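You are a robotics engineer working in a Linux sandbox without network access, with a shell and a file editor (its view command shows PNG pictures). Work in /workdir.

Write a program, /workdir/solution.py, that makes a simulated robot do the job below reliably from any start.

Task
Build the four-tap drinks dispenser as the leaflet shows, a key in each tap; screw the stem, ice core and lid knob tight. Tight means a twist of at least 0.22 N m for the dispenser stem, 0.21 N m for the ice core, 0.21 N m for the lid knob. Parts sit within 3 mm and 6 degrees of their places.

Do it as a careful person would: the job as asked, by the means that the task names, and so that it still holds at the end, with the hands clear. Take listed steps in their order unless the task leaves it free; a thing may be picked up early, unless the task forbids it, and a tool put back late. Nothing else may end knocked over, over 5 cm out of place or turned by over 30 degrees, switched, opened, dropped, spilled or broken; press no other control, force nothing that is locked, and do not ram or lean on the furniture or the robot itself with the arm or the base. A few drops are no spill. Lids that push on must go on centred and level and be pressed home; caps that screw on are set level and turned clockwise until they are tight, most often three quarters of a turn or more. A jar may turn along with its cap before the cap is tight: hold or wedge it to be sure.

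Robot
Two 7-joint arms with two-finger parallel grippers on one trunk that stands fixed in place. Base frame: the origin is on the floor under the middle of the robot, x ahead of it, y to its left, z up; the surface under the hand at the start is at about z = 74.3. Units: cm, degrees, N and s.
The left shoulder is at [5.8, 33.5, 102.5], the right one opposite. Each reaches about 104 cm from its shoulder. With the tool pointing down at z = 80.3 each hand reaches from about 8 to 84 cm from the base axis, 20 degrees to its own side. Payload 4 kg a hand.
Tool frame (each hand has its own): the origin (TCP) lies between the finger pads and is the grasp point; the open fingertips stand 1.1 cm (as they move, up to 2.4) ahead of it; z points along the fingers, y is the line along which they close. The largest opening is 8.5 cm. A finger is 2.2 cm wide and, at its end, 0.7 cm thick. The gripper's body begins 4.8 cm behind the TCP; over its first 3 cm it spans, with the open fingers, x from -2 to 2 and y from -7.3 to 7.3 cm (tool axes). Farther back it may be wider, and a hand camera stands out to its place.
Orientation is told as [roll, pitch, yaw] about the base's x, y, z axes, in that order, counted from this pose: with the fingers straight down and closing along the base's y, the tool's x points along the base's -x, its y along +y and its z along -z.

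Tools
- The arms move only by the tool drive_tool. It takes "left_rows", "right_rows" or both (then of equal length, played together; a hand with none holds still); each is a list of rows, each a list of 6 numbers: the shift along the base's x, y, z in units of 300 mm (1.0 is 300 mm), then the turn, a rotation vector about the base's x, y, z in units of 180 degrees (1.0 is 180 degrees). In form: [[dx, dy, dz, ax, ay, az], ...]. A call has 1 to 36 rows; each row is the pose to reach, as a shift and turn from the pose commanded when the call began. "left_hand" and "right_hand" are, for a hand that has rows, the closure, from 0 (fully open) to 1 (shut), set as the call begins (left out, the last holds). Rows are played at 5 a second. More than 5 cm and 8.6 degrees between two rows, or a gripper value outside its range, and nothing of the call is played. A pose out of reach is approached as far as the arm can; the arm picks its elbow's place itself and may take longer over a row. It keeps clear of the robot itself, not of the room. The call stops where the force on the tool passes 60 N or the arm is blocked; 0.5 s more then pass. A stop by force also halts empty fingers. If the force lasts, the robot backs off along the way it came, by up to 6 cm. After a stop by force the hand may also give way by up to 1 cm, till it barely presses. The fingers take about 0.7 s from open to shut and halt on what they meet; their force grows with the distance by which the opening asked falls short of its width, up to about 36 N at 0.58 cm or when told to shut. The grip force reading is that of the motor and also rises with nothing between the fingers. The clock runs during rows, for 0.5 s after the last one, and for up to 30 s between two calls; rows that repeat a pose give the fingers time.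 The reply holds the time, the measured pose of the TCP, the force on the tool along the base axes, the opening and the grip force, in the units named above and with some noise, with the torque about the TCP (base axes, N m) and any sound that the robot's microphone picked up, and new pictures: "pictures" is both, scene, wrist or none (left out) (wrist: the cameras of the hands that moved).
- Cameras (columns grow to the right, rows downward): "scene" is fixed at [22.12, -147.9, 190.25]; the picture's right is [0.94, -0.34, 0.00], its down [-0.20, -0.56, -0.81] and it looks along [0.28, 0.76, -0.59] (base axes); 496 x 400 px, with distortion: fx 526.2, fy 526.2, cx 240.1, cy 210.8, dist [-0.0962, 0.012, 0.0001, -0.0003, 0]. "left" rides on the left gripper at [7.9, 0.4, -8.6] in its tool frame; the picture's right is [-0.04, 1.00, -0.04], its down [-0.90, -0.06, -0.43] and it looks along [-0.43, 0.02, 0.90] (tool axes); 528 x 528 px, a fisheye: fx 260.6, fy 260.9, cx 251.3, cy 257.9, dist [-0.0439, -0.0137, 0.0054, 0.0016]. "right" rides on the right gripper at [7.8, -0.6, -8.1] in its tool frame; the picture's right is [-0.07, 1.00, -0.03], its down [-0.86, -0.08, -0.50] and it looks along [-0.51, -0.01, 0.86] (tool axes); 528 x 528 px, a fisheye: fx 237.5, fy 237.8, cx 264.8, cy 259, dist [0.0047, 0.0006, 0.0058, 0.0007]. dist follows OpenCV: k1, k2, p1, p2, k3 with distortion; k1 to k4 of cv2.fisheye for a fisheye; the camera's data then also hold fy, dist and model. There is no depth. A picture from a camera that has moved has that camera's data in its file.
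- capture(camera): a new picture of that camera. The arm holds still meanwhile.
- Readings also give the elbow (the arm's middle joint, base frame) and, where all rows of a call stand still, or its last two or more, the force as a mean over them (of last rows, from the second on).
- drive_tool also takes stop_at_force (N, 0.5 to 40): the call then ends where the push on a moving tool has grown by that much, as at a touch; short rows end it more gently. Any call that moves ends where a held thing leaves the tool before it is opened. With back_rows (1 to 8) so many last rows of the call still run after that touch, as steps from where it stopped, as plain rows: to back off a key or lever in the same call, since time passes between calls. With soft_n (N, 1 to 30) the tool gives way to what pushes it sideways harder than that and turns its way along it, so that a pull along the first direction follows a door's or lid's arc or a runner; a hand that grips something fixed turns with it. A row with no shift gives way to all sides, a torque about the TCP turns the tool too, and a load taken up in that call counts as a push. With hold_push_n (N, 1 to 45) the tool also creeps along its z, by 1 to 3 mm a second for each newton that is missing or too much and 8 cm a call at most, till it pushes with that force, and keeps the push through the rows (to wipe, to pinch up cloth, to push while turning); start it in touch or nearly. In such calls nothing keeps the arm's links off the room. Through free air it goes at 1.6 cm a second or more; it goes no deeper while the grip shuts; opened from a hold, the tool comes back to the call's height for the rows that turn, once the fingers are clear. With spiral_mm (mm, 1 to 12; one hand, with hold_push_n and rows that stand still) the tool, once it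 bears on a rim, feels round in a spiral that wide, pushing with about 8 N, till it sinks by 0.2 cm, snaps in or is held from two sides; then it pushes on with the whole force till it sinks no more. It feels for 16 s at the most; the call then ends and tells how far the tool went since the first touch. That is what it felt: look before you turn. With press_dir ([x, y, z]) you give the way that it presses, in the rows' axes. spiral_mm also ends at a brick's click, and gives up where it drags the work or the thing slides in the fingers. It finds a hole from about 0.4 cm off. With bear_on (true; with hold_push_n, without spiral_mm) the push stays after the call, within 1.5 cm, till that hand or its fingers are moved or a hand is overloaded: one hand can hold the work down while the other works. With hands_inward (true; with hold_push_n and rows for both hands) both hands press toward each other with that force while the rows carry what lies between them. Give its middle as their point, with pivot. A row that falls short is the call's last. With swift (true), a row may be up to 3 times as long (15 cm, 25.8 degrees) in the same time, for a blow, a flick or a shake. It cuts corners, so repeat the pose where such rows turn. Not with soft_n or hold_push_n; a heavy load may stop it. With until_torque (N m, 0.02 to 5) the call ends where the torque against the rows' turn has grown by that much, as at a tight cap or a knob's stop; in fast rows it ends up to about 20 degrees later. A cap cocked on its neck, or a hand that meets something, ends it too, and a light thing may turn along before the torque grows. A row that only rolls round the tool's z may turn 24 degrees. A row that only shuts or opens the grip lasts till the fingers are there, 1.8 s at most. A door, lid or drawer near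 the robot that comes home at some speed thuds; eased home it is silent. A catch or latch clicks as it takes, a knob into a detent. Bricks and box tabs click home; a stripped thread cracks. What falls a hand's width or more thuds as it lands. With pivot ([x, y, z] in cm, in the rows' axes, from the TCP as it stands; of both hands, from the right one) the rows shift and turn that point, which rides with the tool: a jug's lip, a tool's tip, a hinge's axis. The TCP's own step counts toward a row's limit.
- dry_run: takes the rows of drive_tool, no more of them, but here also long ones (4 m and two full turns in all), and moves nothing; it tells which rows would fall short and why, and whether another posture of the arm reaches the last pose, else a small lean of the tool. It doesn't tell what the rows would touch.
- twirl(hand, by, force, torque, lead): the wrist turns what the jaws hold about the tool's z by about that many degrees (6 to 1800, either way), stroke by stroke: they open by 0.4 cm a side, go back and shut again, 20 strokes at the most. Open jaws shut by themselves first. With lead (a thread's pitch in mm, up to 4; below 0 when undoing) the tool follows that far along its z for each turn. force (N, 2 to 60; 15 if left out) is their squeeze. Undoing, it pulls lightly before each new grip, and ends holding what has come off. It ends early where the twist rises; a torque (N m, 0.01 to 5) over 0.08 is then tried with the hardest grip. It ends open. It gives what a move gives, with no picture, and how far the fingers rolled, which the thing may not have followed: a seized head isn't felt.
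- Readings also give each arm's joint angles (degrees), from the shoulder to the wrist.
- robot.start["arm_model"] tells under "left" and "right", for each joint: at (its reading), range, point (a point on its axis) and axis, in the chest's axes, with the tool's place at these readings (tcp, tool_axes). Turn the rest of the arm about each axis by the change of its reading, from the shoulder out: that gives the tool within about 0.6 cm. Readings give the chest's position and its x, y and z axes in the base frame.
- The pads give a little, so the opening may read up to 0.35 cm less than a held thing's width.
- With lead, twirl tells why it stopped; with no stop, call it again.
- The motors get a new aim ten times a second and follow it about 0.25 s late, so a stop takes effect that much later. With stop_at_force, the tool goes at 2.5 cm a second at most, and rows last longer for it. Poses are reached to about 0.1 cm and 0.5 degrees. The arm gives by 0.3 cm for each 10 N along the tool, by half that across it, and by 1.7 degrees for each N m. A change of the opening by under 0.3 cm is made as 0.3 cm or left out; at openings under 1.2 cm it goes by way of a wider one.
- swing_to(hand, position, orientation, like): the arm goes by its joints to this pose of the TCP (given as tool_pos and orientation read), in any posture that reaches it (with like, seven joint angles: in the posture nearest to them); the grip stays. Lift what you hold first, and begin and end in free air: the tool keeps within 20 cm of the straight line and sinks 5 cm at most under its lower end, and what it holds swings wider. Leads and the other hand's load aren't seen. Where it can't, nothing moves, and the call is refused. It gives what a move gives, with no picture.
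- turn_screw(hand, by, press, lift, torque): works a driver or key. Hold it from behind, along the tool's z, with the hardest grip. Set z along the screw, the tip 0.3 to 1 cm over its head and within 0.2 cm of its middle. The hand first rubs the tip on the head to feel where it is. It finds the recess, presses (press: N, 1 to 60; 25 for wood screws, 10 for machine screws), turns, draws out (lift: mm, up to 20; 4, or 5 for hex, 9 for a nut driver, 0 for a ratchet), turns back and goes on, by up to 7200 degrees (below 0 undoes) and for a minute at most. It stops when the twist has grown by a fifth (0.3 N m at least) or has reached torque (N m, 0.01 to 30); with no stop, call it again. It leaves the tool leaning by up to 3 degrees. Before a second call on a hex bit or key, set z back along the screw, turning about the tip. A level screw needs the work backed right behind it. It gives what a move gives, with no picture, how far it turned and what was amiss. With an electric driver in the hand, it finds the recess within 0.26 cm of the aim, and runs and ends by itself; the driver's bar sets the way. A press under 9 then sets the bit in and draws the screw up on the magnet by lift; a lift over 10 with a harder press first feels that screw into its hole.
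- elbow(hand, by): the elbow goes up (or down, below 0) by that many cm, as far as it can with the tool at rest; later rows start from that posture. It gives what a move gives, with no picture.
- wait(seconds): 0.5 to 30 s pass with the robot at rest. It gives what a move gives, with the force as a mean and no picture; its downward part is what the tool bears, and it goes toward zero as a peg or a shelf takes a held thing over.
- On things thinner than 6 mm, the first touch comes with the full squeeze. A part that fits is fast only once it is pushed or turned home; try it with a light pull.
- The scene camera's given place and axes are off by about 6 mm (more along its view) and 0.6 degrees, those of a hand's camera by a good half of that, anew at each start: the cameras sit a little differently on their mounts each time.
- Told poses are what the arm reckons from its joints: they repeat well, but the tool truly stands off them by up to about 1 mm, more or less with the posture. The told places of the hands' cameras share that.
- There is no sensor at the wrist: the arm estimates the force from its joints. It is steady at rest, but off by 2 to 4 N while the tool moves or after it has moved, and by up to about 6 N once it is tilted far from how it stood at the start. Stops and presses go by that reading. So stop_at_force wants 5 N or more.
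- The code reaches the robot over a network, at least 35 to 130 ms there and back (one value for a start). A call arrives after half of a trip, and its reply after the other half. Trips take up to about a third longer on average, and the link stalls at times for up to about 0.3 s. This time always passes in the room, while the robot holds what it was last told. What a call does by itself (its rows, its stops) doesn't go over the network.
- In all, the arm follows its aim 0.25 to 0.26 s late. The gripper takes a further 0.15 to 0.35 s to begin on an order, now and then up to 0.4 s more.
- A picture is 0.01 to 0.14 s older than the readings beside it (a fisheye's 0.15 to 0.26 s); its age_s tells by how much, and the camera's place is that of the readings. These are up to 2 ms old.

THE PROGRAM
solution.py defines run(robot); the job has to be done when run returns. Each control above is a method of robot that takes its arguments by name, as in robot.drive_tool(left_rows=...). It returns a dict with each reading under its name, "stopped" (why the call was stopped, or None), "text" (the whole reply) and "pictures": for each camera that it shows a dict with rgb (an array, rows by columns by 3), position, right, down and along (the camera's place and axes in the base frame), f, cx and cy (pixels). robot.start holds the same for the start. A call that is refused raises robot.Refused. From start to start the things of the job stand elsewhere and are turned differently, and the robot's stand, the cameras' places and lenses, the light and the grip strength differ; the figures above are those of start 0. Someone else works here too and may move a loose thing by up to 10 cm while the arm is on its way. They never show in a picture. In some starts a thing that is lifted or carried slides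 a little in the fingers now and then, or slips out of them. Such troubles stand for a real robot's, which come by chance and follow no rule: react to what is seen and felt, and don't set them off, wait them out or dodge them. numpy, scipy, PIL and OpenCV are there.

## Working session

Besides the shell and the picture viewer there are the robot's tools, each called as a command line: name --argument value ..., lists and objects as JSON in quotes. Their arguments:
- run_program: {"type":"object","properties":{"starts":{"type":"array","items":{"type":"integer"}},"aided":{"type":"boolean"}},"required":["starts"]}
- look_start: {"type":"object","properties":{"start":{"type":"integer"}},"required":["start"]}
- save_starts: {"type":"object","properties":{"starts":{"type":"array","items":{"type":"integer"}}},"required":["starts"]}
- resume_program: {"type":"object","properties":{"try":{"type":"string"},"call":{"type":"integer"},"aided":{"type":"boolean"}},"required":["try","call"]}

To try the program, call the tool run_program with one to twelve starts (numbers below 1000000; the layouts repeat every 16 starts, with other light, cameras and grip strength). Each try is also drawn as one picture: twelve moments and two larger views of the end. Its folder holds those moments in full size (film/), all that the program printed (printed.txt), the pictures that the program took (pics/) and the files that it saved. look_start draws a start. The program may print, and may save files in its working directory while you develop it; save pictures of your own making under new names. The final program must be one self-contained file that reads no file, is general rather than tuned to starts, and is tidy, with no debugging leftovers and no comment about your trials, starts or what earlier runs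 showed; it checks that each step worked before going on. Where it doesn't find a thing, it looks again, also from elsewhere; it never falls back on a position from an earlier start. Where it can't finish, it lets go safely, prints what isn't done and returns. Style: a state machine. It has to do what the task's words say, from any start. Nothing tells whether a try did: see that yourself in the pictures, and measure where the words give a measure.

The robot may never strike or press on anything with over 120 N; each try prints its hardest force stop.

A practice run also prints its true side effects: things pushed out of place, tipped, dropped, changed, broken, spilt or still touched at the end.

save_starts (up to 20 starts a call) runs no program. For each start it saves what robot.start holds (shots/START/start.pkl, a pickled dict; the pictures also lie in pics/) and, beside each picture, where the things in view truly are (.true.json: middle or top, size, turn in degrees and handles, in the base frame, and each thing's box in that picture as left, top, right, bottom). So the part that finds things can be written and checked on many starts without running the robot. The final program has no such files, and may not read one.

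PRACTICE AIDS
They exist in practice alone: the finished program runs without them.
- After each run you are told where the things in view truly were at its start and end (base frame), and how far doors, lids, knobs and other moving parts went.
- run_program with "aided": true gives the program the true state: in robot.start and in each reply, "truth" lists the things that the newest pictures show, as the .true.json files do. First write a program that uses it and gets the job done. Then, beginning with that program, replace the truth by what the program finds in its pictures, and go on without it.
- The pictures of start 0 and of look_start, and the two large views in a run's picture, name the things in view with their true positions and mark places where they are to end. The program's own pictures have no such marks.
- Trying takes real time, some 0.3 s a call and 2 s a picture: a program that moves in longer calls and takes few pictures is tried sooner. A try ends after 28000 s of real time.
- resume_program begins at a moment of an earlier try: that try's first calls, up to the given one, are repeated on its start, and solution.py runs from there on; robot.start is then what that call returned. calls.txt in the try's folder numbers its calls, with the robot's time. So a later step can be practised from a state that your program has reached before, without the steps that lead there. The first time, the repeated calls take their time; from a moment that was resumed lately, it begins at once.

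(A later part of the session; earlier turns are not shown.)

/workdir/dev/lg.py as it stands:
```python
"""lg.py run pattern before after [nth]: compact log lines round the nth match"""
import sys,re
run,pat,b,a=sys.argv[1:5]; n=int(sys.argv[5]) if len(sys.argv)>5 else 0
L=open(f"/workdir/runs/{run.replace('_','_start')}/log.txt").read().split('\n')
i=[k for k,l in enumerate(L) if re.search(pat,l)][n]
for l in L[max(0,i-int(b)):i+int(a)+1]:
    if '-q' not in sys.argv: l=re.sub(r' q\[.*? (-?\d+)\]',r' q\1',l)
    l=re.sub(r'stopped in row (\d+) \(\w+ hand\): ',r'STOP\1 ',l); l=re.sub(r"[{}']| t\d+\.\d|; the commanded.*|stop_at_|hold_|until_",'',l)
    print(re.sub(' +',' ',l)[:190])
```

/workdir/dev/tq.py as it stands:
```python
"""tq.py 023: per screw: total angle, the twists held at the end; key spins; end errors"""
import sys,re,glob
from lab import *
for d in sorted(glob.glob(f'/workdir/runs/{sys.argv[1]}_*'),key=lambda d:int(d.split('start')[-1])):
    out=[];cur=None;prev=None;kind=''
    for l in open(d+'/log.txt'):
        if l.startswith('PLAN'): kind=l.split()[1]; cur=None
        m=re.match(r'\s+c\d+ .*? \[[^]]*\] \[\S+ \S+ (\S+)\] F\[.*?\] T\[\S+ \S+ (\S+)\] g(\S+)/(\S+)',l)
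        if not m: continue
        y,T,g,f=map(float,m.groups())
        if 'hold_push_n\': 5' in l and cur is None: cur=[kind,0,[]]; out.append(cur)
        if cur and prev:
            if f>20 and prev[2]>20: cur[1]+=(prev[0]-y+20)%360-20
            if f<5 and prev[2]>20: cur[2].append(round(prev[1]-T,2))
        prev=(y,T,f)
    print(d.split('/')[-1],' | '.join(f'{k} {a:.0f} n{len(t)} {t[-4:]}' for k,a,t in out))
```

run_program --starts '[6,7,8,9,10,11,12,13,14,15]' --aided true

```text
start 6: the program ran to its end; ended at 532 s after 216 calls; force stops 0; side effects: none; picture: runs/023_start6/film.png
truly, at the start (base frame, cm): dispenser foot middle [66.3, -27.9, 76.8], turned -64.0 degrees; drip pan middle [84.1, -6.8, 74.9], turned -109.0 degrees; drip grid middle [69.3, -48.7, 75.2], turned -86.0 degrees; tap ring middle [71.7, 9.2, 75.9], turned -48.0 degrees; tap key middle [54.0, -34.9, 76.3], turned -80.0 degrees; tap key middle [53.1, -39.0, 76.3], turned -136.0 degrees; tap key middle [52.1, -43.1, 76.3], turned -77.0 degrees; tap key middle [51.2, -47.3, 76.3], turned -49.0 degrees; rubber seal middle [69.6, -15.0, 75.5], turned -106.0 degrees; glass globe middle [90.9, 9.0, 78.1], turned -75.0 degrees; strainer ring middle [56.6, -59.4, 74.9], turned -81.0 degrees; dispenser lid middle [69.3, -64.1, 75.9], turned -85.0 degrees; dispenser stem middle [65.7, -4.3, 79.8], turned -109.0 degrees; ice core middle [57.8, -49.1, 80.0], turned -106.0 degrees; lid knob middle [59.4, -44.6, 75.6], turned -134.0 degrees; key block middle [52.6, -41.1, 75.0], turned -103.0 degrees
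truly, at the end (base frame, cm): dispenser foot middle [66.3, -27.9, 76.8], turned -65.0 degrees; drip pan middle [66.4, -27.8, 76.4], turned -109.0 degrees; drip grid middle [66.3, -27.8, 77.0], turned -61.0 degrees; tap ring middle [66.3, -27.8, 85.3], turned -73.0 degrees; tap key middle [68.3, -34.3, 87.2], turned -165.0 degrees; tap key middle [59.9, -29.8, 87.2], turned -74.0 degrees; tap key middle [72.8, -25.9, 87.2], turned -72.0 degrees; tap key middle [64.4, -21.4, 87.2], turned 17.0 degrees; rubber seal middle [69.8, -14.9, 75.5], turned -113.0 degrees; glass globe middle [90.9, 9.0, 78.1], turned -75.0 degrees; strainer ring middle [56.6, -59.4, 74.9], turned -81.0 degrees; dispenser lid middle [69.3, -64.1, 75.9], turned -85.0 degrees; dispenser stem middle [66.3, -27.9, 83.8], turned 80.0 degrees; ice core middle [57.8, -49.1, 80.0], turned -106.0 degrees; lid knob middle [59.4, -44.6, 75.6], turned -134.0 degrees; key block middle [52.5, -41.1, 75.0], turned -104.0 degrees
Not done: seal, globe, ice core, straine

start 7: the program ran to its end; ended at 861 s after 317 calls; force stops 0; side effects: none; picture: runs/023_start7/film.png
truly, at the start (base frame, cm): dispenser foot middle [70.7, -12.2, 77.5], turned -86.0 degrees; drip pan middle [76.2, 5.4, 75.6], turned -79.0 degrees; drip grid middle [65.4, 23.0, 76.0], turned -98.0 degrees; tap ring middle [76.9, -29.8, 76.6], turned -59.0 degrees; tap key middle [57.3, -20.9, 77.0], turned 100.0 degrees; tap key middle [58.0, -25.1, 77.0], turned 107.0 degrees; tap key middle [58.7, -29.3, 77.0], turned -14.0 degrees; tap key middle [59.5, -33.6, 77.0], turned -63.0 degrees; rubber seal middle [58.1, -2.6, 76.1], turned 59.0 degrees; glass globe middle [84.8, 27.5, 78.9], turned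 -74.0 degrees; strainer ring middle [54.9, -44.5, 75.6], turned -58.0 degrees; dispenser lid middle [78.2, -46.4, 76.7], turned -92.0 degrees; dispenser stem middle [62.6, 9.7, 80.6], turned -94.0 degrees; ice core middle [65.2, -37.2, 80.8], turned -125.0 degrees; lid knob middle [65.9, -24.0, 76.3], turned -88.0 degrees; key block middle [58.4, -27.2, 75.7], turned -80.0 degrees
truly, at the end (base frame, cm): dispenser foot middle [57.9, -61.2, 77.5], turned -134.0 degrees; drip pan middle [57.9, -61.1, 77.1], turned -140.0 degrees; drip grid middle [57.9, -61.3, 77.8], turned -137.0 degrees; tap ring middle [58.0, -61.2, 86.2], turned -92.0 degrees; tap key middle [58.2, -54.3, 88.1], turned -5.0 degrees; tap key middle [51.1, -60.9, 88.1], turned 87.0 degrees; tap key middle [57.8, -68.0, 88.1], turned -3.0 degrees; tap key middle [64.8, -61.5, 88.1], turned -93.0 degrees; glass globe middle [57.9, -61.3, 92.5], turned -155.0 degrees; strainer ring middle [58.0, -61.2, 89.7], turned -73.0 degrees; dispenser lid middle [58.0, -61.2, 97.9], turned -108.0 degrees; dispenser stem middle [57.9, -61.2, 84.7], turned 135.0 degrees; ice core middle [57.9, -61.2, 94.9], turned 89.0 degrees; lid knob middle [57.9, -61.2, 101.3], turned -27.0 degrees
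The dispenser is built.

start 8: the program ran to its end; ended at 459 s after 155 calls; force stops 0; side effects: none; picture: runs/023_start8/film.png
truly, at the start (base frame, cm): dispenser foot middle [67.3, 0.7, 76.0], turned -98.0 degrees; drip pan middle [89.7, 20.7, 74.0], turned -83.0 degrees; drip grid middle [85.1, -16.3, 74.4], turned -54.0 degrees; tap ring middle [87.5, -34.6, 75.1], turned -16.0 degrees; tap key middle [60.5, -10.9, 75.5], turned -159.0 degrees; tap key middle [61.2, -15.2, 75.5], turned -59.0 degrees; tap key middle [61.9, -19.6, 75.5], turned 23.0 degrees; tap key middle [62.6, -23.9, 75.5], turned -173.0 degrees; rubber seal middle [54.9, 14.7, 74.6], turned 91.0 degrees; glass globe middle [75.0, 43.8, 77.4], turned -77.0 degrees; strainer ring middle [73.6, -38.6, 74.0], turned -77.0 degrees; dispenser lid middle [58.1, 33.9, 75.1], turned -52.0 degrees; dispenser stem middle [59.5, 22.3, 79.2], turned -86.0 degrees; ice core middle [69.2, -23.6, 79.3], turned -96.0 degrees; lid knob middle [67.6, -11.3, 74.8], turned -75.0 degrees; key block middle [61.6, -17.4, 74.1], turned -81.0 degrees
truly, at the end (base frame, cm): drip pan middle [56.9, 2.0, 75.6], turned -126.0 degrees; drip grid middle [57.0, 2.1, 76.3], turned -15.0 degrees; tap ring middle [57.0, 2.0, 85.0], turned 34.0 degrees; tap key middle [60.9, -3.8, 86.9], turned -148.0 degrees; tap key middle [51.1, -1.8, 86.9], turned -61.0 degrees; tap key middle [61.8, -19.6, 75.5], turned 24.0 degrees; tap key middle [53.1, 7.9, 86.9], turned -146.0 degrees; rubber seal middle [54.9, 14.7, 74.6], turned 91.0 degrees; glass globe middle [75.0, 43.8, 77.4], turned -77.0 degrees; strainer ring middle [73.6, -38.6, 74.0], turned -77.0 degrees; dispenser lid middle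 [58.1, 33.9, 75.1], turned -52.0 degrees; dispenser stem middle [57.0, 2.0, 83.4], turned 127.0 degrees; ice core middle [67.6, 15.6, 79.3], turned -51.0 degrees; lid knob middle [69.0, 24.5, 74.8], turned -106.0 degrees
Not done: key, seal, globe, ice core, st

start 9: the program ran to its end; ended at 844 s after 305 calls; force stops 0; side effects: none; picture: runs/023_start9/film.png
truly, at the start (base frame, cm): dispenser foot middle [74.4, -22.0, 77.3], turned -91.0 degrees; drip pan middle [82.2, 2.7, 75.2], turned -69.0 degrees; drip grid middle [71.3, -60.8, 75.6], turned -101.0 degrees; tap ring middle [67.9, 13.9, 76.3], turned -52.0 degrees; tap key middle [51.1, -31.7, 76.7], turned 82.0 degrees; tap key middle [50.2, -36.1, 76.7], turned 3.0 degrees; tap key middle [49.2, -40.5, 76.7], turned -153.0 degrees; tap key middle [48.3, -44.8, 76.7], turned 175.0 degrees; rubber seal middle [60.2, -15.6, 75.8], turned 65.0 degrees; glass globe middle [84.9, 23.0, 78.7], turned -84.0 degrees; strainer ring middle [55.7, -57.4, 75.2], turned -145.0 degrees; dispenser lid middle [68.8, -40.9, 76.4], turned -108.0 degrees; dispenser stem middle [65.3, -1.1, 80.4], turned -108.0 degrees; ice core middle [55.1, -48.7, 80.6], turned -94.0 degrees; lid knob middle [50.7, -26.0, 76.0], turned -57.0 degrees; key block middle [49.7, -38.3, 75.3], turned -102.0 degrees
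truly, at the end (base frame, cm): drip pan middle [64.9, -29.0, 76.8], turned -99.0 degrees; drip grid middle [65.0, -29.0, 77.5], turned -76.0 degrees; tap ring middle [65.0, -28.9, 86.3], turned -93.0 degrees; tap key middle [72.0, -29.2, 88.3], turned 87.0 degrees; tap key middle [64.7, -36.0, 88.3], turned -5.0 degrees; tap key middle [65.3, -21.9, 88.3], turned 179.0 degrees; tap key middle [57.9, -28.6, 88.3], turned -92.0 degrees; rubber seal middle [64.9, -29.0, 88.4], turned 46.0 degrees; glass globe middle [65.1, -29.0, 92.9], turned -116.0 degrees; strainer ring middle [65.0, -29.0, 90.0], turned -116.0 degrees; dispenser lid middle [65.0, -29.1, 98.4], turned -99.0 degrees; dispenser stem middle [65.0, -29.0, 84.7], turned 100.0 degrees; ice core middle [65.0, -29.0, 95.3], turned 117.0 degrees; lid knob middle [65.0, -29.0, 101.9], turned 47.0 degrees; key block middle [49.7, -38.3, 75.3], turned -102.0 degrees
The dispenser is built.

start 10: the program ran to its end; ended at 787 s after 281 calls; force stops 0; side effects: none; picture: runs/023_start10/film.png
truly, at the start (base frame, cm): dispenser foot middle [71.6, -12.6, 75.8], turned -107.0 degrees; drip pan middle [81.0, 3.2, 73.8], turned -91.0 degrees; drip grid middle [75.5, -34.8, 74.2], turned -99.0 degrees; tap ring middle [64.7, 21.2, 74.9], turned -72.0 degrees; tap key middle [56.3, -31.0, 75.2], turned -140.0 degrees; tap key middle [55.3, -35.1, 75.2], turned -1.0 degrees; tap key middle [54.4, -39.2, 75.2], turned 43.0 degrees; tap key middle [53.5, -43.3, 75.2], turned 102.0 degrees; rubber seal middle [54.8, -6.1, 74.5], turned 79.0 degrees; glass globe middle [84.2, 23.7, 77.1], turned -123.0 degrees; strainer ring middle [60.4, -57.7, 73.8], turned -54.0 degrees;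 dispenser lid middle [77.1, -54.2, 74.9], turned -94.0 degrees; dispenser stem middle [66.2, 1.0, 78.7], turned -119.0 degrees; ice core middle [64.8, -45.3, 78.9], turned -74.0 degrees; lid knob middle [61.3, -34.6, 74.6], turned -80.0 degrees; seal rest middle [54.5, -6.3, 73.7], turned -94.0 degrees
truly, at the end (base frame, cm): drip pan middle [64.1, -16.9, 75.3], turned -122.0 degrees; drip grid middle [64.1, -16.9, 76.0], turned -85.0 degrees; tap ring middle [64.1, -16.8, 84.3], turned -80.0 degrees; tap key middle [62.9, -10.2, 86.2], turned -169.0 degrees; tap key middle [57.4, -18.0, 86.2], turned 97.0 degrees; tap key middle [70.6, -15.6, 86.2], turned 101.0 degrees; tap key middle [65.2, -23.4, 86.2], turned -170.0 degrees; rubber seal middle [64.1, -16.9, 86.3], turned 56.0 degrees; glass globe middle [64.1, -16.9, 90.5], turned -160.0 degrees; strainer ring middle [64.1, -16.9, 87.7], turned -14.0 degrees; dispenser lid middle [64.1, -16.9, 95.7], turned -66.0 degrees; dispenser stem middle [64.1, -16.9, 82.8], turned 74.0 degrees; ice core middle [64.1, -16.9, 92.8], turned 111.0 degrees; lid knob middle [64.1, -16.9, 99.0], turned -120.0 degrees; key block middle [54.9, -37.1, 73.9], turned -103.0 degrees
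The dispenser is built.

start 11: the program ran to its end; ended at 915 s after 335 calls; force stops 0; side effects: none; picture: runs/023_start11/film.png
truly, at the start (base frame, cm): dispenser foot middle [70.2, -11.1, 77.1], turned -98.0 degrees; drip pan middle [75.9, -31.0, 75.2], turned -84.0 degrees; drip grid middle [74.1, 4.7, 75.5], turned -112.0 degrees; tap ring middle [67.3, 27.8, 76.2], turned -15.0 degrees; tap key middle [50.4, -28.8, 76.6], turned 171.0 degrees; tap key middle [51.2, -32.9, 76.6], turned -22.0 degrees; tap key middle [52.0, -37.1, 76.6], turned 106.0 degrees; tap key middle [52.8, -41.2, 76.6], turned -135.0 degrees; rubber seal middle [57.6, -7.6, 75.8], turned 114.0 degrees; glass globe middle [90.7, 18.6, 78.4], turned -113.0 degrees; strainer ring middle [63.1, -57.5, 75.2], turned -83.0 degrees; dispenser lid middle [76.0, -47.0, 76.3], turned -79.0 degrees; dispenser stem middle [63.3, -0.5, 80.1], turned -78.0 degrees; ice core middle [60.1, -43.0, 80.3], turned -59.0 degrees; lid knob middle [53.4, -15.6, 75.9], turned -81.0 degrees; seal rest middle [57.7, -7.8, 75.0], turned -70.0 degrees
truly, at the end (base frame, cm): drip pan middle [65.1, -22.8, 76.7], turned -70.0 degrees; drip grid middle [65.2, -23.0, 77.3], turned -122.0 degrees; tap ring middle [65.1, -22.9, 85.7], turned -20.0 degrees; tap key middle [62.9, -29.2, 87.6], turned -21.0 degrees; tap key middle [71.5, -25.2, 87.6], turned 71.0 degrees; tap key middle [58.8, -20.6, 87.6], turned -110.0 degrees; rubber seal middle [65.1, -22.9, 87.7], turned 93.0 degrees; glass globe middle [65.2, -23.0, 91.9], turned -147.0 degrees; strainer ring middle [65.2, -22.8, 89.2], turned -65.0 degrees; dispenser lid middle [65.2, -22.9, 97.2], turned -63.0 degrees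; dispenser stem middle [65.1, -22.9, 84.1], turned 46.0 degrees; ice core middle [65.1, -22.9, 94.3], turned 51.0 degrees; lid knob middle [65.1, -22.9, 100.5], turned 105.0 degrees; key block middle [51.6, -35.0, 75.3], turned -79.0 degrees
The dispenser is built.

start 12: the program ran to its end; ended at 799 s after 286 calls; force stops 0; side effects: none; picture: runs/023_start12/film.png
truly, at the start (base frame, cm): dispenser foot middle [76.1, -17.6, 75.7], turned -75.0 degrees; drip pan middle [82.7, -1.0, 73.9], turned -100.0 degrees; drip grid middle [77.8, -37.2, 74.2], turned -89.0 degrees; tap ring middle [70.9, 21.9, 74.9], turned -76.0 degrees; tap key middle [56.2, -19.9, 75.2], turned -21.0 degrees; tap key middle [55.0, -23.9, 75.2], turned -159.0 degrees; tap key middle [53.8, -27.9, 75.2], turned 134.0 degrees; tap key middle [52.7, -31.9, 75.2], turned 109.0 degrees; rubber seal middle [60.4, -9.6, 74.4], turned 99.0 degrees; glass globe middle [89.2, 21.3, 77.0], turned -144.0 degrees; strainer ring middle [54.5, -51.3, 73.9], turned -92.0 degrees; dispenser lid middle [76.2, -52.0, 74.9], turned -101.0 degrees; dispenser stem middle [68.0, -0.9, 78.7], turned -95.0 degrees; ice core middle [63.0, -40.5, 78.9], turned -100.0 degrees; lid knob middle [61.8, -32.8, 74.6], turned -93.0 degrees; key block middle [54.4, -25.9, 73.9], turned -106.0 degrees
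truly, at the end (base frame, cm): dispenser foot middle [58.1, -53.0, 75.7], turned -91.0 degrees; drip pan middle [58.1, -53.0, 75.3], turned -85.0 degrees; drip grid middle [58.1, -53.0, 76.0], turned -106.0 degrees; tap ring middle [58.1, -53.0, 84.2], turned -127.0 degrees; tap key middle [63.4, -57.0, 86.1], turned -125.0 degrees; tap key middle [54.1, -58.3, 86.1], turned 141.0 degrees; tap key middle [52.8, -48.9, 86.1], turned 52.0 degrees; glass globe middle [58.1, -53.0, 90.4], turned 132.0 degrees; strainer ring middle [58.1, -52.9, 87.6], turned -89.0 degrees; dispenser lid middle [58.0, -53.0, 95.6], turned -103.0 degrees; dispenser stem middle [58.1, -53.0, 82.7], turned 149.0 degrees; ice core middle [58.1, -53.0, 92.7], turned 130.0 degrees; lid knob middle [58.1, -53.0, 98.8], turned -77.0 degrees
The dispenser is built.

start 13: the program ran to its end; ended at 817 s after 294 calls; force stops 0; side effects: none; picture: runs/023_start13/film.png
truly, at the start (base frame, cm): dispenser foot middle [65.3, -27.9, 75.9], turned -84.0 degrees; drip pan middle [80.5, -10.5, 73.8], turned -96.0 degrees; drip grid middle [70.8, -52.1, 74.2], turned -93.0 degrees; tap ring middle [67.1, 7.6, 74.9], turned -39.0 degrees; tap key middle [47.5, -33.3, 75.3], turned 179.0 degrees; tap key middle [47.1, -37.7, 75.3], turned -150.0 degrees; tap key middle [46.7, -42.2, 75.3], turned -115.0 degrees; tap key middle [46.2, -46.7, 75.3], turned -157.0 degrees; rubber seal middle [54.4, -21.0, 74.5], turned 86.0 degrees; glass globe middle [89.7, 6.8, 77.3], turned -107.0 degrees; strainer ring middle [47.2, -57.8, 73.8], turned -92.0 degrees; dispenser lid middle [69.0, -69.4, 75.0], turned -115.0 degrees; dispenser stem middle [60.0, -7.9, 79.1], turned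 -104.0 degrees; ice core middle [53.0, -49.1, 79.3], turned -102.0 degrees; lid knob middle [56.6, -44.4, 74.6], turned -80.0 degrees; key block middle [46.9, -40.0, 73.9], turned -95.0 degrees
truly, at the end (base frame, cm): drip pan middle [64.0, -33.2, 75.4], turned -111.0 degrees; drip grid middle [64.0, -33.3, 76.1], turned -76.0 degrees; tap ring middle [63.9, -33.2, 85.0], turned -78.0 degrees; tap key middle [65.4, -40.2, 87.0], turned -167.0 degrees; tap key middle [56.9, -34.7, 87.0], turned -78.0 degrees; tap key middle [70.9, -31.7, 87.0], turned -78.0 degrees; tap key middle [62.5, -26.2, 87.0], turned -166.0 degrees; rubber seal middle [63.8, -33.3, 87.1], turned 68.0 degrees; glass globe middle [64.0, -33.2, 91.6], turned -156.0 degrees; strainer ring middle [64.0, -33.3, 88.7], turned -58.0 degrees; dispenser lid middle [63.9, -33.2, 97.2], turned -87.0 degrees; dispenser stem middle [63.9, -33.2, 83.4], turned 126.0 degrees; ice core middle [63.9, -33.2, 94.1], turned 126.0 degrees; lid knob middle [63.9, -33.2, 100.8], turned 118.0 degrees; key block middle [46.9, -40.0, 73.9], turned -95.0 degrees
The dispenser is built.

start 14: the program ran to its end; ended at 784 s after 277 calls; force stops 0; side effects: none; picture: runs/023_start14/film.png
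truly, at the start (base frame, cm): dispenser foot middle [73.9, -24.3, 77.0], turned -76.0 degrees; drip pan middle [90.3, -5.2, 75.1], turned -117.0 degrees; drip grid middle [70.6, -42.0, 75.4], turned -90.0 degrees; tap ring middle [69.4, 13.3, 76.1], turned -42.0 degrees; tap key middle [51.3, -30.6, 76.5], turned 80.0 degrees; tap key middle [50.4, -34.7, 76.5], turned -92.0 degrees; tap key middle [49.5, -38.9, 76.5], turned 88.0 degrees; tap key middle [48.6, -43.1, 76.5], turned -79.0 degrees; rubber seal middle [52.7, -21.1, 75.6], turned 51.0 degrees; glass globe middle [91.6, 9.5, 78.3], turned -108.0 degrees; strainer ring middle [54.0, -54.9, 75.1], turned -133.0 degrees; dispenser lid middle [73.2, -57.5, 76.1], turned -90.0 degrees; dispenser stem middle [66.6, -1.4, 80.0], turned -105.0 degrees; ice core middle [60.2, -43.4, 80.2], turned -84.0 degrees; lid knob middle [61.6, -32.3, 75.8], turned -91.0 degrees; key block middle [49.9, -36.8, 75.2], turned -102.0 degrees
truly, at the end (base frame, cm): drip pan middle [63.1, -14.0, 76.6], turned -87.0 degrees; drip grid middle [63.1, -14.0, 77.2], turned -68.0 degrees; tap ring middle [63.1, -14.0, 85.7], turned -82.0 degrees; tap key middle [69.8, -13.0, 87.6], turned 99.0 degrees; tap key middle [56.3, -15.0, 87.6], turned -80.0 degrees; tap key middle [64.1, -20.7, 87.6], turned 8.0 degrees; tap key middle [62.1, -7.3, 87.6], turned 9.0 degrees; rubber seal middle [63.1, -14.0, 87.7], turned 43.0 degrees; glass globe middle [63.1, -14.0, 92.0], turned -147.0 degrees; strainer ring middle [63.1, -14.1, 89.2], turned -88.0 degrees; dispenser lid middle [63.1, -14.0, 97.3], turned -38.0 degrees; dispenser stem middle [63.1, -14.0, 84.1], turned 175.0 degrees; ice core middle [63.1, -14.0, 94.3], turned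 -165.0 degrees; lid knob middle [63.1, -14.0, 100.6], turned 92.0 degrees; key block middle [49.9, -36.8, 75.2], turned -102.0 degrees
The dispenser is built.

start 15: the program ran to its end; ended at 1249 s after 400 calls; force stops 0; side effects: dd block on the floor; dd key1 on the floor; dd key2 on the floor; dd key3 on the floor; dd key4 on the floor; picture: runs/023_start15/film.png
truly, at the start (base frame, cm): dispenser foot middle [64.4, -30.3, 76.7], turned -118.0 degrees; drip pan middle [75.1, -7.9, 74.8], turned -101.0 degrees; drip grid middle [67.4, -50.3, 75.2], turned -111.0 degrees; tap ring middle [66.3, 7.5, 75.8], turned -68.0 degrees; tap key middle [46.7, -39.5, 76.2], turned 32.0 degrees; tap key middle [45.9, -43.6, 76.2], turned -111.0 degrees; tap key middle [45.2, -47.7, 76.2], turned 3.0 degrees; tap key middle [44.5, -51.8, 76.2], turned -22.0 degrees; rubber seal middle [56.6, -14.7, 75.4], turned 68.0 degrees; glass globe middle [85.3, 9.9, 78.0], turned -73.0 degrees; strainer ring middle [49.8, -62.5, 74.8], turned -134.0 degrees; dispenser lid middle [64.2, -67.3, 75.9], turned -115.0 degrees; dispenser stem middle [56.6, -5.1, 79.7], turned -117.0 degrees; ice core middle [51.4, -53.3, 79.9], turned -110.0 degrees; lid knob middle [59.1, -41.0, 75.6], turned -83.0 degrees; seal rest middle [56.9, -14.7, 74.6], turned -120.0 degrees
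truly, at the end (base frame, cm): dispenser foot middle [76.7, -45.4, 76.7], turned -67.0 degrees; drip pan middle [76.6, -45.5, 76.3], turned -70.0 degrees; drip grid middle [76.6, -45.4, 77.0], turned -54.0 degrees; tap ring middle [66.3, 7.5, 75.8], turned -68.0 degrees; rubber seal middle [56.6, -14.7, 75.4], turned 68.0 degrees; glass globe middle [85.3, 9.9, 78.0], turned -73.0 degrees; strainer ring middle [49.8, -62.6, 74.8], turned -135.0 degrees; dispenser lid middle [64.2, -67.3, 75.9], turned -115.0 degrees; dispenser stem middle [76.7, -45.4, 84.0], turned 122.0 degrees; ice core middle [44.3, -58.5, 75.6], turned 101.0 degrees; lid knob middle [59.1, -41.0, 75.6], turned -83.0 degrees
Not done: stem, tap ring, key, key, key,
```

```bash
cd /workdir/dev; cat > ev.sh <<'E'
#!/bin/sh
# ev.sh 023 [extra pattern]: setbacks per start, repeats folded
for d in $(ls -dv /workdir/runs/$1_*); do echo "== ${d##*/}: $(tail -1 $d/printed.txt | cut -c1-22) spirals $(grep -c spiral $d/log.txt)"; grep -E "^!!|^DROP|${2:-XXX}" $d/log.txt | sed -E "s/(Setback|Slipped)\(.//; s/ +/ /g; s/stopped in row [0-9]+ \([a-z ]+\)://; s/; the commanded.*//" | cut -c1-${3:-120} | uniq -c | sed -E 's/^ +(1 )?//'; done
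E
./ev.sh 023; python tq.py 023 | sed 's/023_start//'; python lg.py 023_15 '^!!' 22 2 | sed -E 's/ T\[[^]]*\]//'
```

```text
== 023_start6: Not done: seal, globe, spirals 0
14 !! lower seal: it caught on the way down')
== 023_start7: The dispenser is built spirals 1
== 023_start8: Not done: key, seal, g spirals 0
14 !! plan key: no hand can get at it')
== 023_start9: The dispenser is built spirals 1
!! lower globe: it caught on the way down')
!! aim strainer: it slipped out of the fingers')
!! grasp lid: it slipped out of the fingers')
== 023_start10: The dispenser is built spirals 2
== 023_start11: The dispenser is built spirals 3
!! lower key: it caught on the way down')
!! lower seal: it caught on the way down')
2 !! lower globe: it caught on the way down')
!! lower lid: it caught on the way down')
== 023_start12: The dispenser is built spirals 1
== 023_start13: The dispenser is built spirals 1
3 !! lower seal: it caught on the way down')
== 023_start14: The dispenser is built spirals 1
== 023_start15: Not done: stem, tap ri spirals 1
!! screw stem: drive_tool was refused: row 1 steps farther than a row can; nothing moved')
2 !! find stem: the right arm was stopped:  the arm was blocked
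!! find stem: it slipped out of the fingers')
10 !! find stem: it was not found')
6 stem 1243 n6 [0.02, 0.01, 0.53, 0.48]
7 stem 1152 n6 [-0.03, 0.04, 0.52, 0.53] | ice 1231 n10 [0.48, 0.21, 0.35, 0.52] | knob 989 n6 [0.02, 0.09, 0.51, 0.51]
8 stem 1221 n6 [0.05, 0.07, 0.84, 0.41]
9 stem 1209 n6 [0.03, 0.01, 0.81, 0.5] | ice 1251 n7 [-0.01, -0.02, 0.58, 0.36] | knob 947 n5 [0.04, 0.04, 0.48, 0.43]
10 stem 1227 n6 [0.06, 0.02, 0.41, 0.56] | ice 1288 n7 [-0.01, 0.08, 0.38, 0.4] | knob 1134 n6 [0.0, 0.03, 0.27, 0.35]
11 stem 1304 n7 [0.09, -0.01, 0.5, 0.57] | ice 1349 n8 [0.02, 0.02, 0.47, 0.48] | knob 1241 n7 [0.0, 0.13, 0.43, 0.51]
12 stem 1154 n6 [0.0, 0.01, 0.41, 0.52] | ice 1204 n6 [-0.05, 0.02, 0.27, 0.51] | knob 1052 n6 [0.0, 0.0, 0.4, 0.46]
13 stem 1183 n6 [-0.04, 0.04, 0.89, 0.45] | ice 1246 n8 [-0.1, 0.01, 0.5, 0.66] | knob 1273 n7 [0.16, -0.02, 0.63, 0.6]
14 stem 1141 n6 [0.01, 0.05, 0.42, 0.69] | ice 1195 n6 [0.03, 0.03, 0.39, 0.55] | knob 1271 n7 [0.02, 0.06, 0.34, 0.35]
15 stem 77497 n1 [0.03]
 c40 r 4 [65.22 -28.93 79.45] [-0.5 -0.1 -165.0] F[-0.8 -0.4 0.0] g4.64/0.0 q0 
 c41 r 4 [65.18 -28.97 83.46] [-0.5 -0.1 -165.0] F[1.5 0.2 0.0] g4.68/0.0 q1 
 fit v[29] drip grid m0.72 d[ 0.01 0.06 -0. ] err[-0.02 -0.11 -0. ] tilt 0
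PLAN stem right [56.62 -5.1 74.09] -> seat [ 65.17 -29.07 78.04] tilt 0 cost 0.0
 c42 r 13 [56.63 -5.17 88.58] [0.2 -0.2 -134.9] F[-0.8 -0.4 1.7] g6.56/0.2 q4 
 fit v[30] stem m0.67 d[ 0.08 -0.06 0. ] err[ 0.11 -0.06 0.02] tilt 0
 c43 r 4 [56.68 -5.23 85.88] [0.2 -0.2 -134.9] F[0.0 0.0 -0.3] g6.56/0.0 q2 
 fit v[31] stem m0.71 d[ 0.03 -0.04 0. ] err[ 0.14 -0.1 0.02] tilt 0
 c44 r 4 [56.73 -5.18 85.94] [0.2 -0.2 -134.9] F[0.9 -0.2 0.2] g5.04/0.0 q2 
 c45 r 3 force: 12 [56.76 -5.21 81.9] [-0.1 0.0 -135.2] F[0.7 -1.0 -0.1] g5.04/0.1 q1 
 c46 r 6 [56.76 -5.19 81.94] [-0.1 0.1 -135.2] F[0.3 -0.6 0.4] g3.28/44.8 q1 
 c47 r 4 [56.73 -5.21 85.43] [-0.1 0.1 -135.2] F[1.4 -0.3 -1.9] g3.28/44.5 q2 
 hold v33 stem m0.56 err[ 0.05 -0.02 0.01] tilt 1
 c48 r 14 [59.15 -30.57 88.39] [0.2 0.0 -165.2] F[0.4 -0.2 -1.9] g3.28/44.9 q1 
 hold v34 stem m0.58 err[ 0.06 -0.1 0.07] tilt 0 SLID m0.62 d[-0.01 -0. 0.04] a[ 0. -1.13 0. ] err[ 0.05 -0.11 0.03] tilt 0
 fit v[34] foot m0.79 d[-0.06 0.1 -0. ] err[ 0.01 -0.06 0.01] tilt 0
 c49 r 6 [65.14 -28.93 88.21] [-0.1 1.4 -165.2] F[0.8 -0.6 -1.9] g3.28/45.2 q2 
 c50 r 15 force: 6 [64.96 -28.95 87.19] [-0.1 1.4 -165.2] F[0.1 -1.0 -0.8] g3.28/44.6 q2 STOP9 the force on the tool changed by as much as was asked
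 c51 r 3 push_n: 8 spiral_mm: 3 press_dir: [0 0 -1] [64.83 -29.27 86.35] [-0.7 1.5 -165.2] F[0.6 -0.4 -2.9] g3.28/45.3 q2 STOP3 it sank and bears again or is held from two
 c52 r 20 push_n: 5 [65.15 -28.92 86.19] [-0.6 1.5 46.7] F[2.8 -2.1 3.0] g3.28/45.0 q-127 
 c53 r 4 [65.15 -28.92 86.19] [-0.5 1.5 46.7] F[0.8 -0.3 0.8] g4.68/0.1 q-127 
 c54 r 1 [65.15 -28.92 86.19] [-0.5 1.5 46.7] F[0.8 -0.3 0.8] g4.68/0.1 q-127 
!! screw stem: Setback(drive_tool was refused: row 1 steps farther than a row can; nothing moved)
PRINT stem, screw: drive_tool was refused: row 1 steps farther than a row can; nothing moved
 c55 r 4 [65.15 -28.92 86.19] [-0.5 1.5 46.7] F[0.8 -0.3 0.8] g5.08/0.1 q-127 
```

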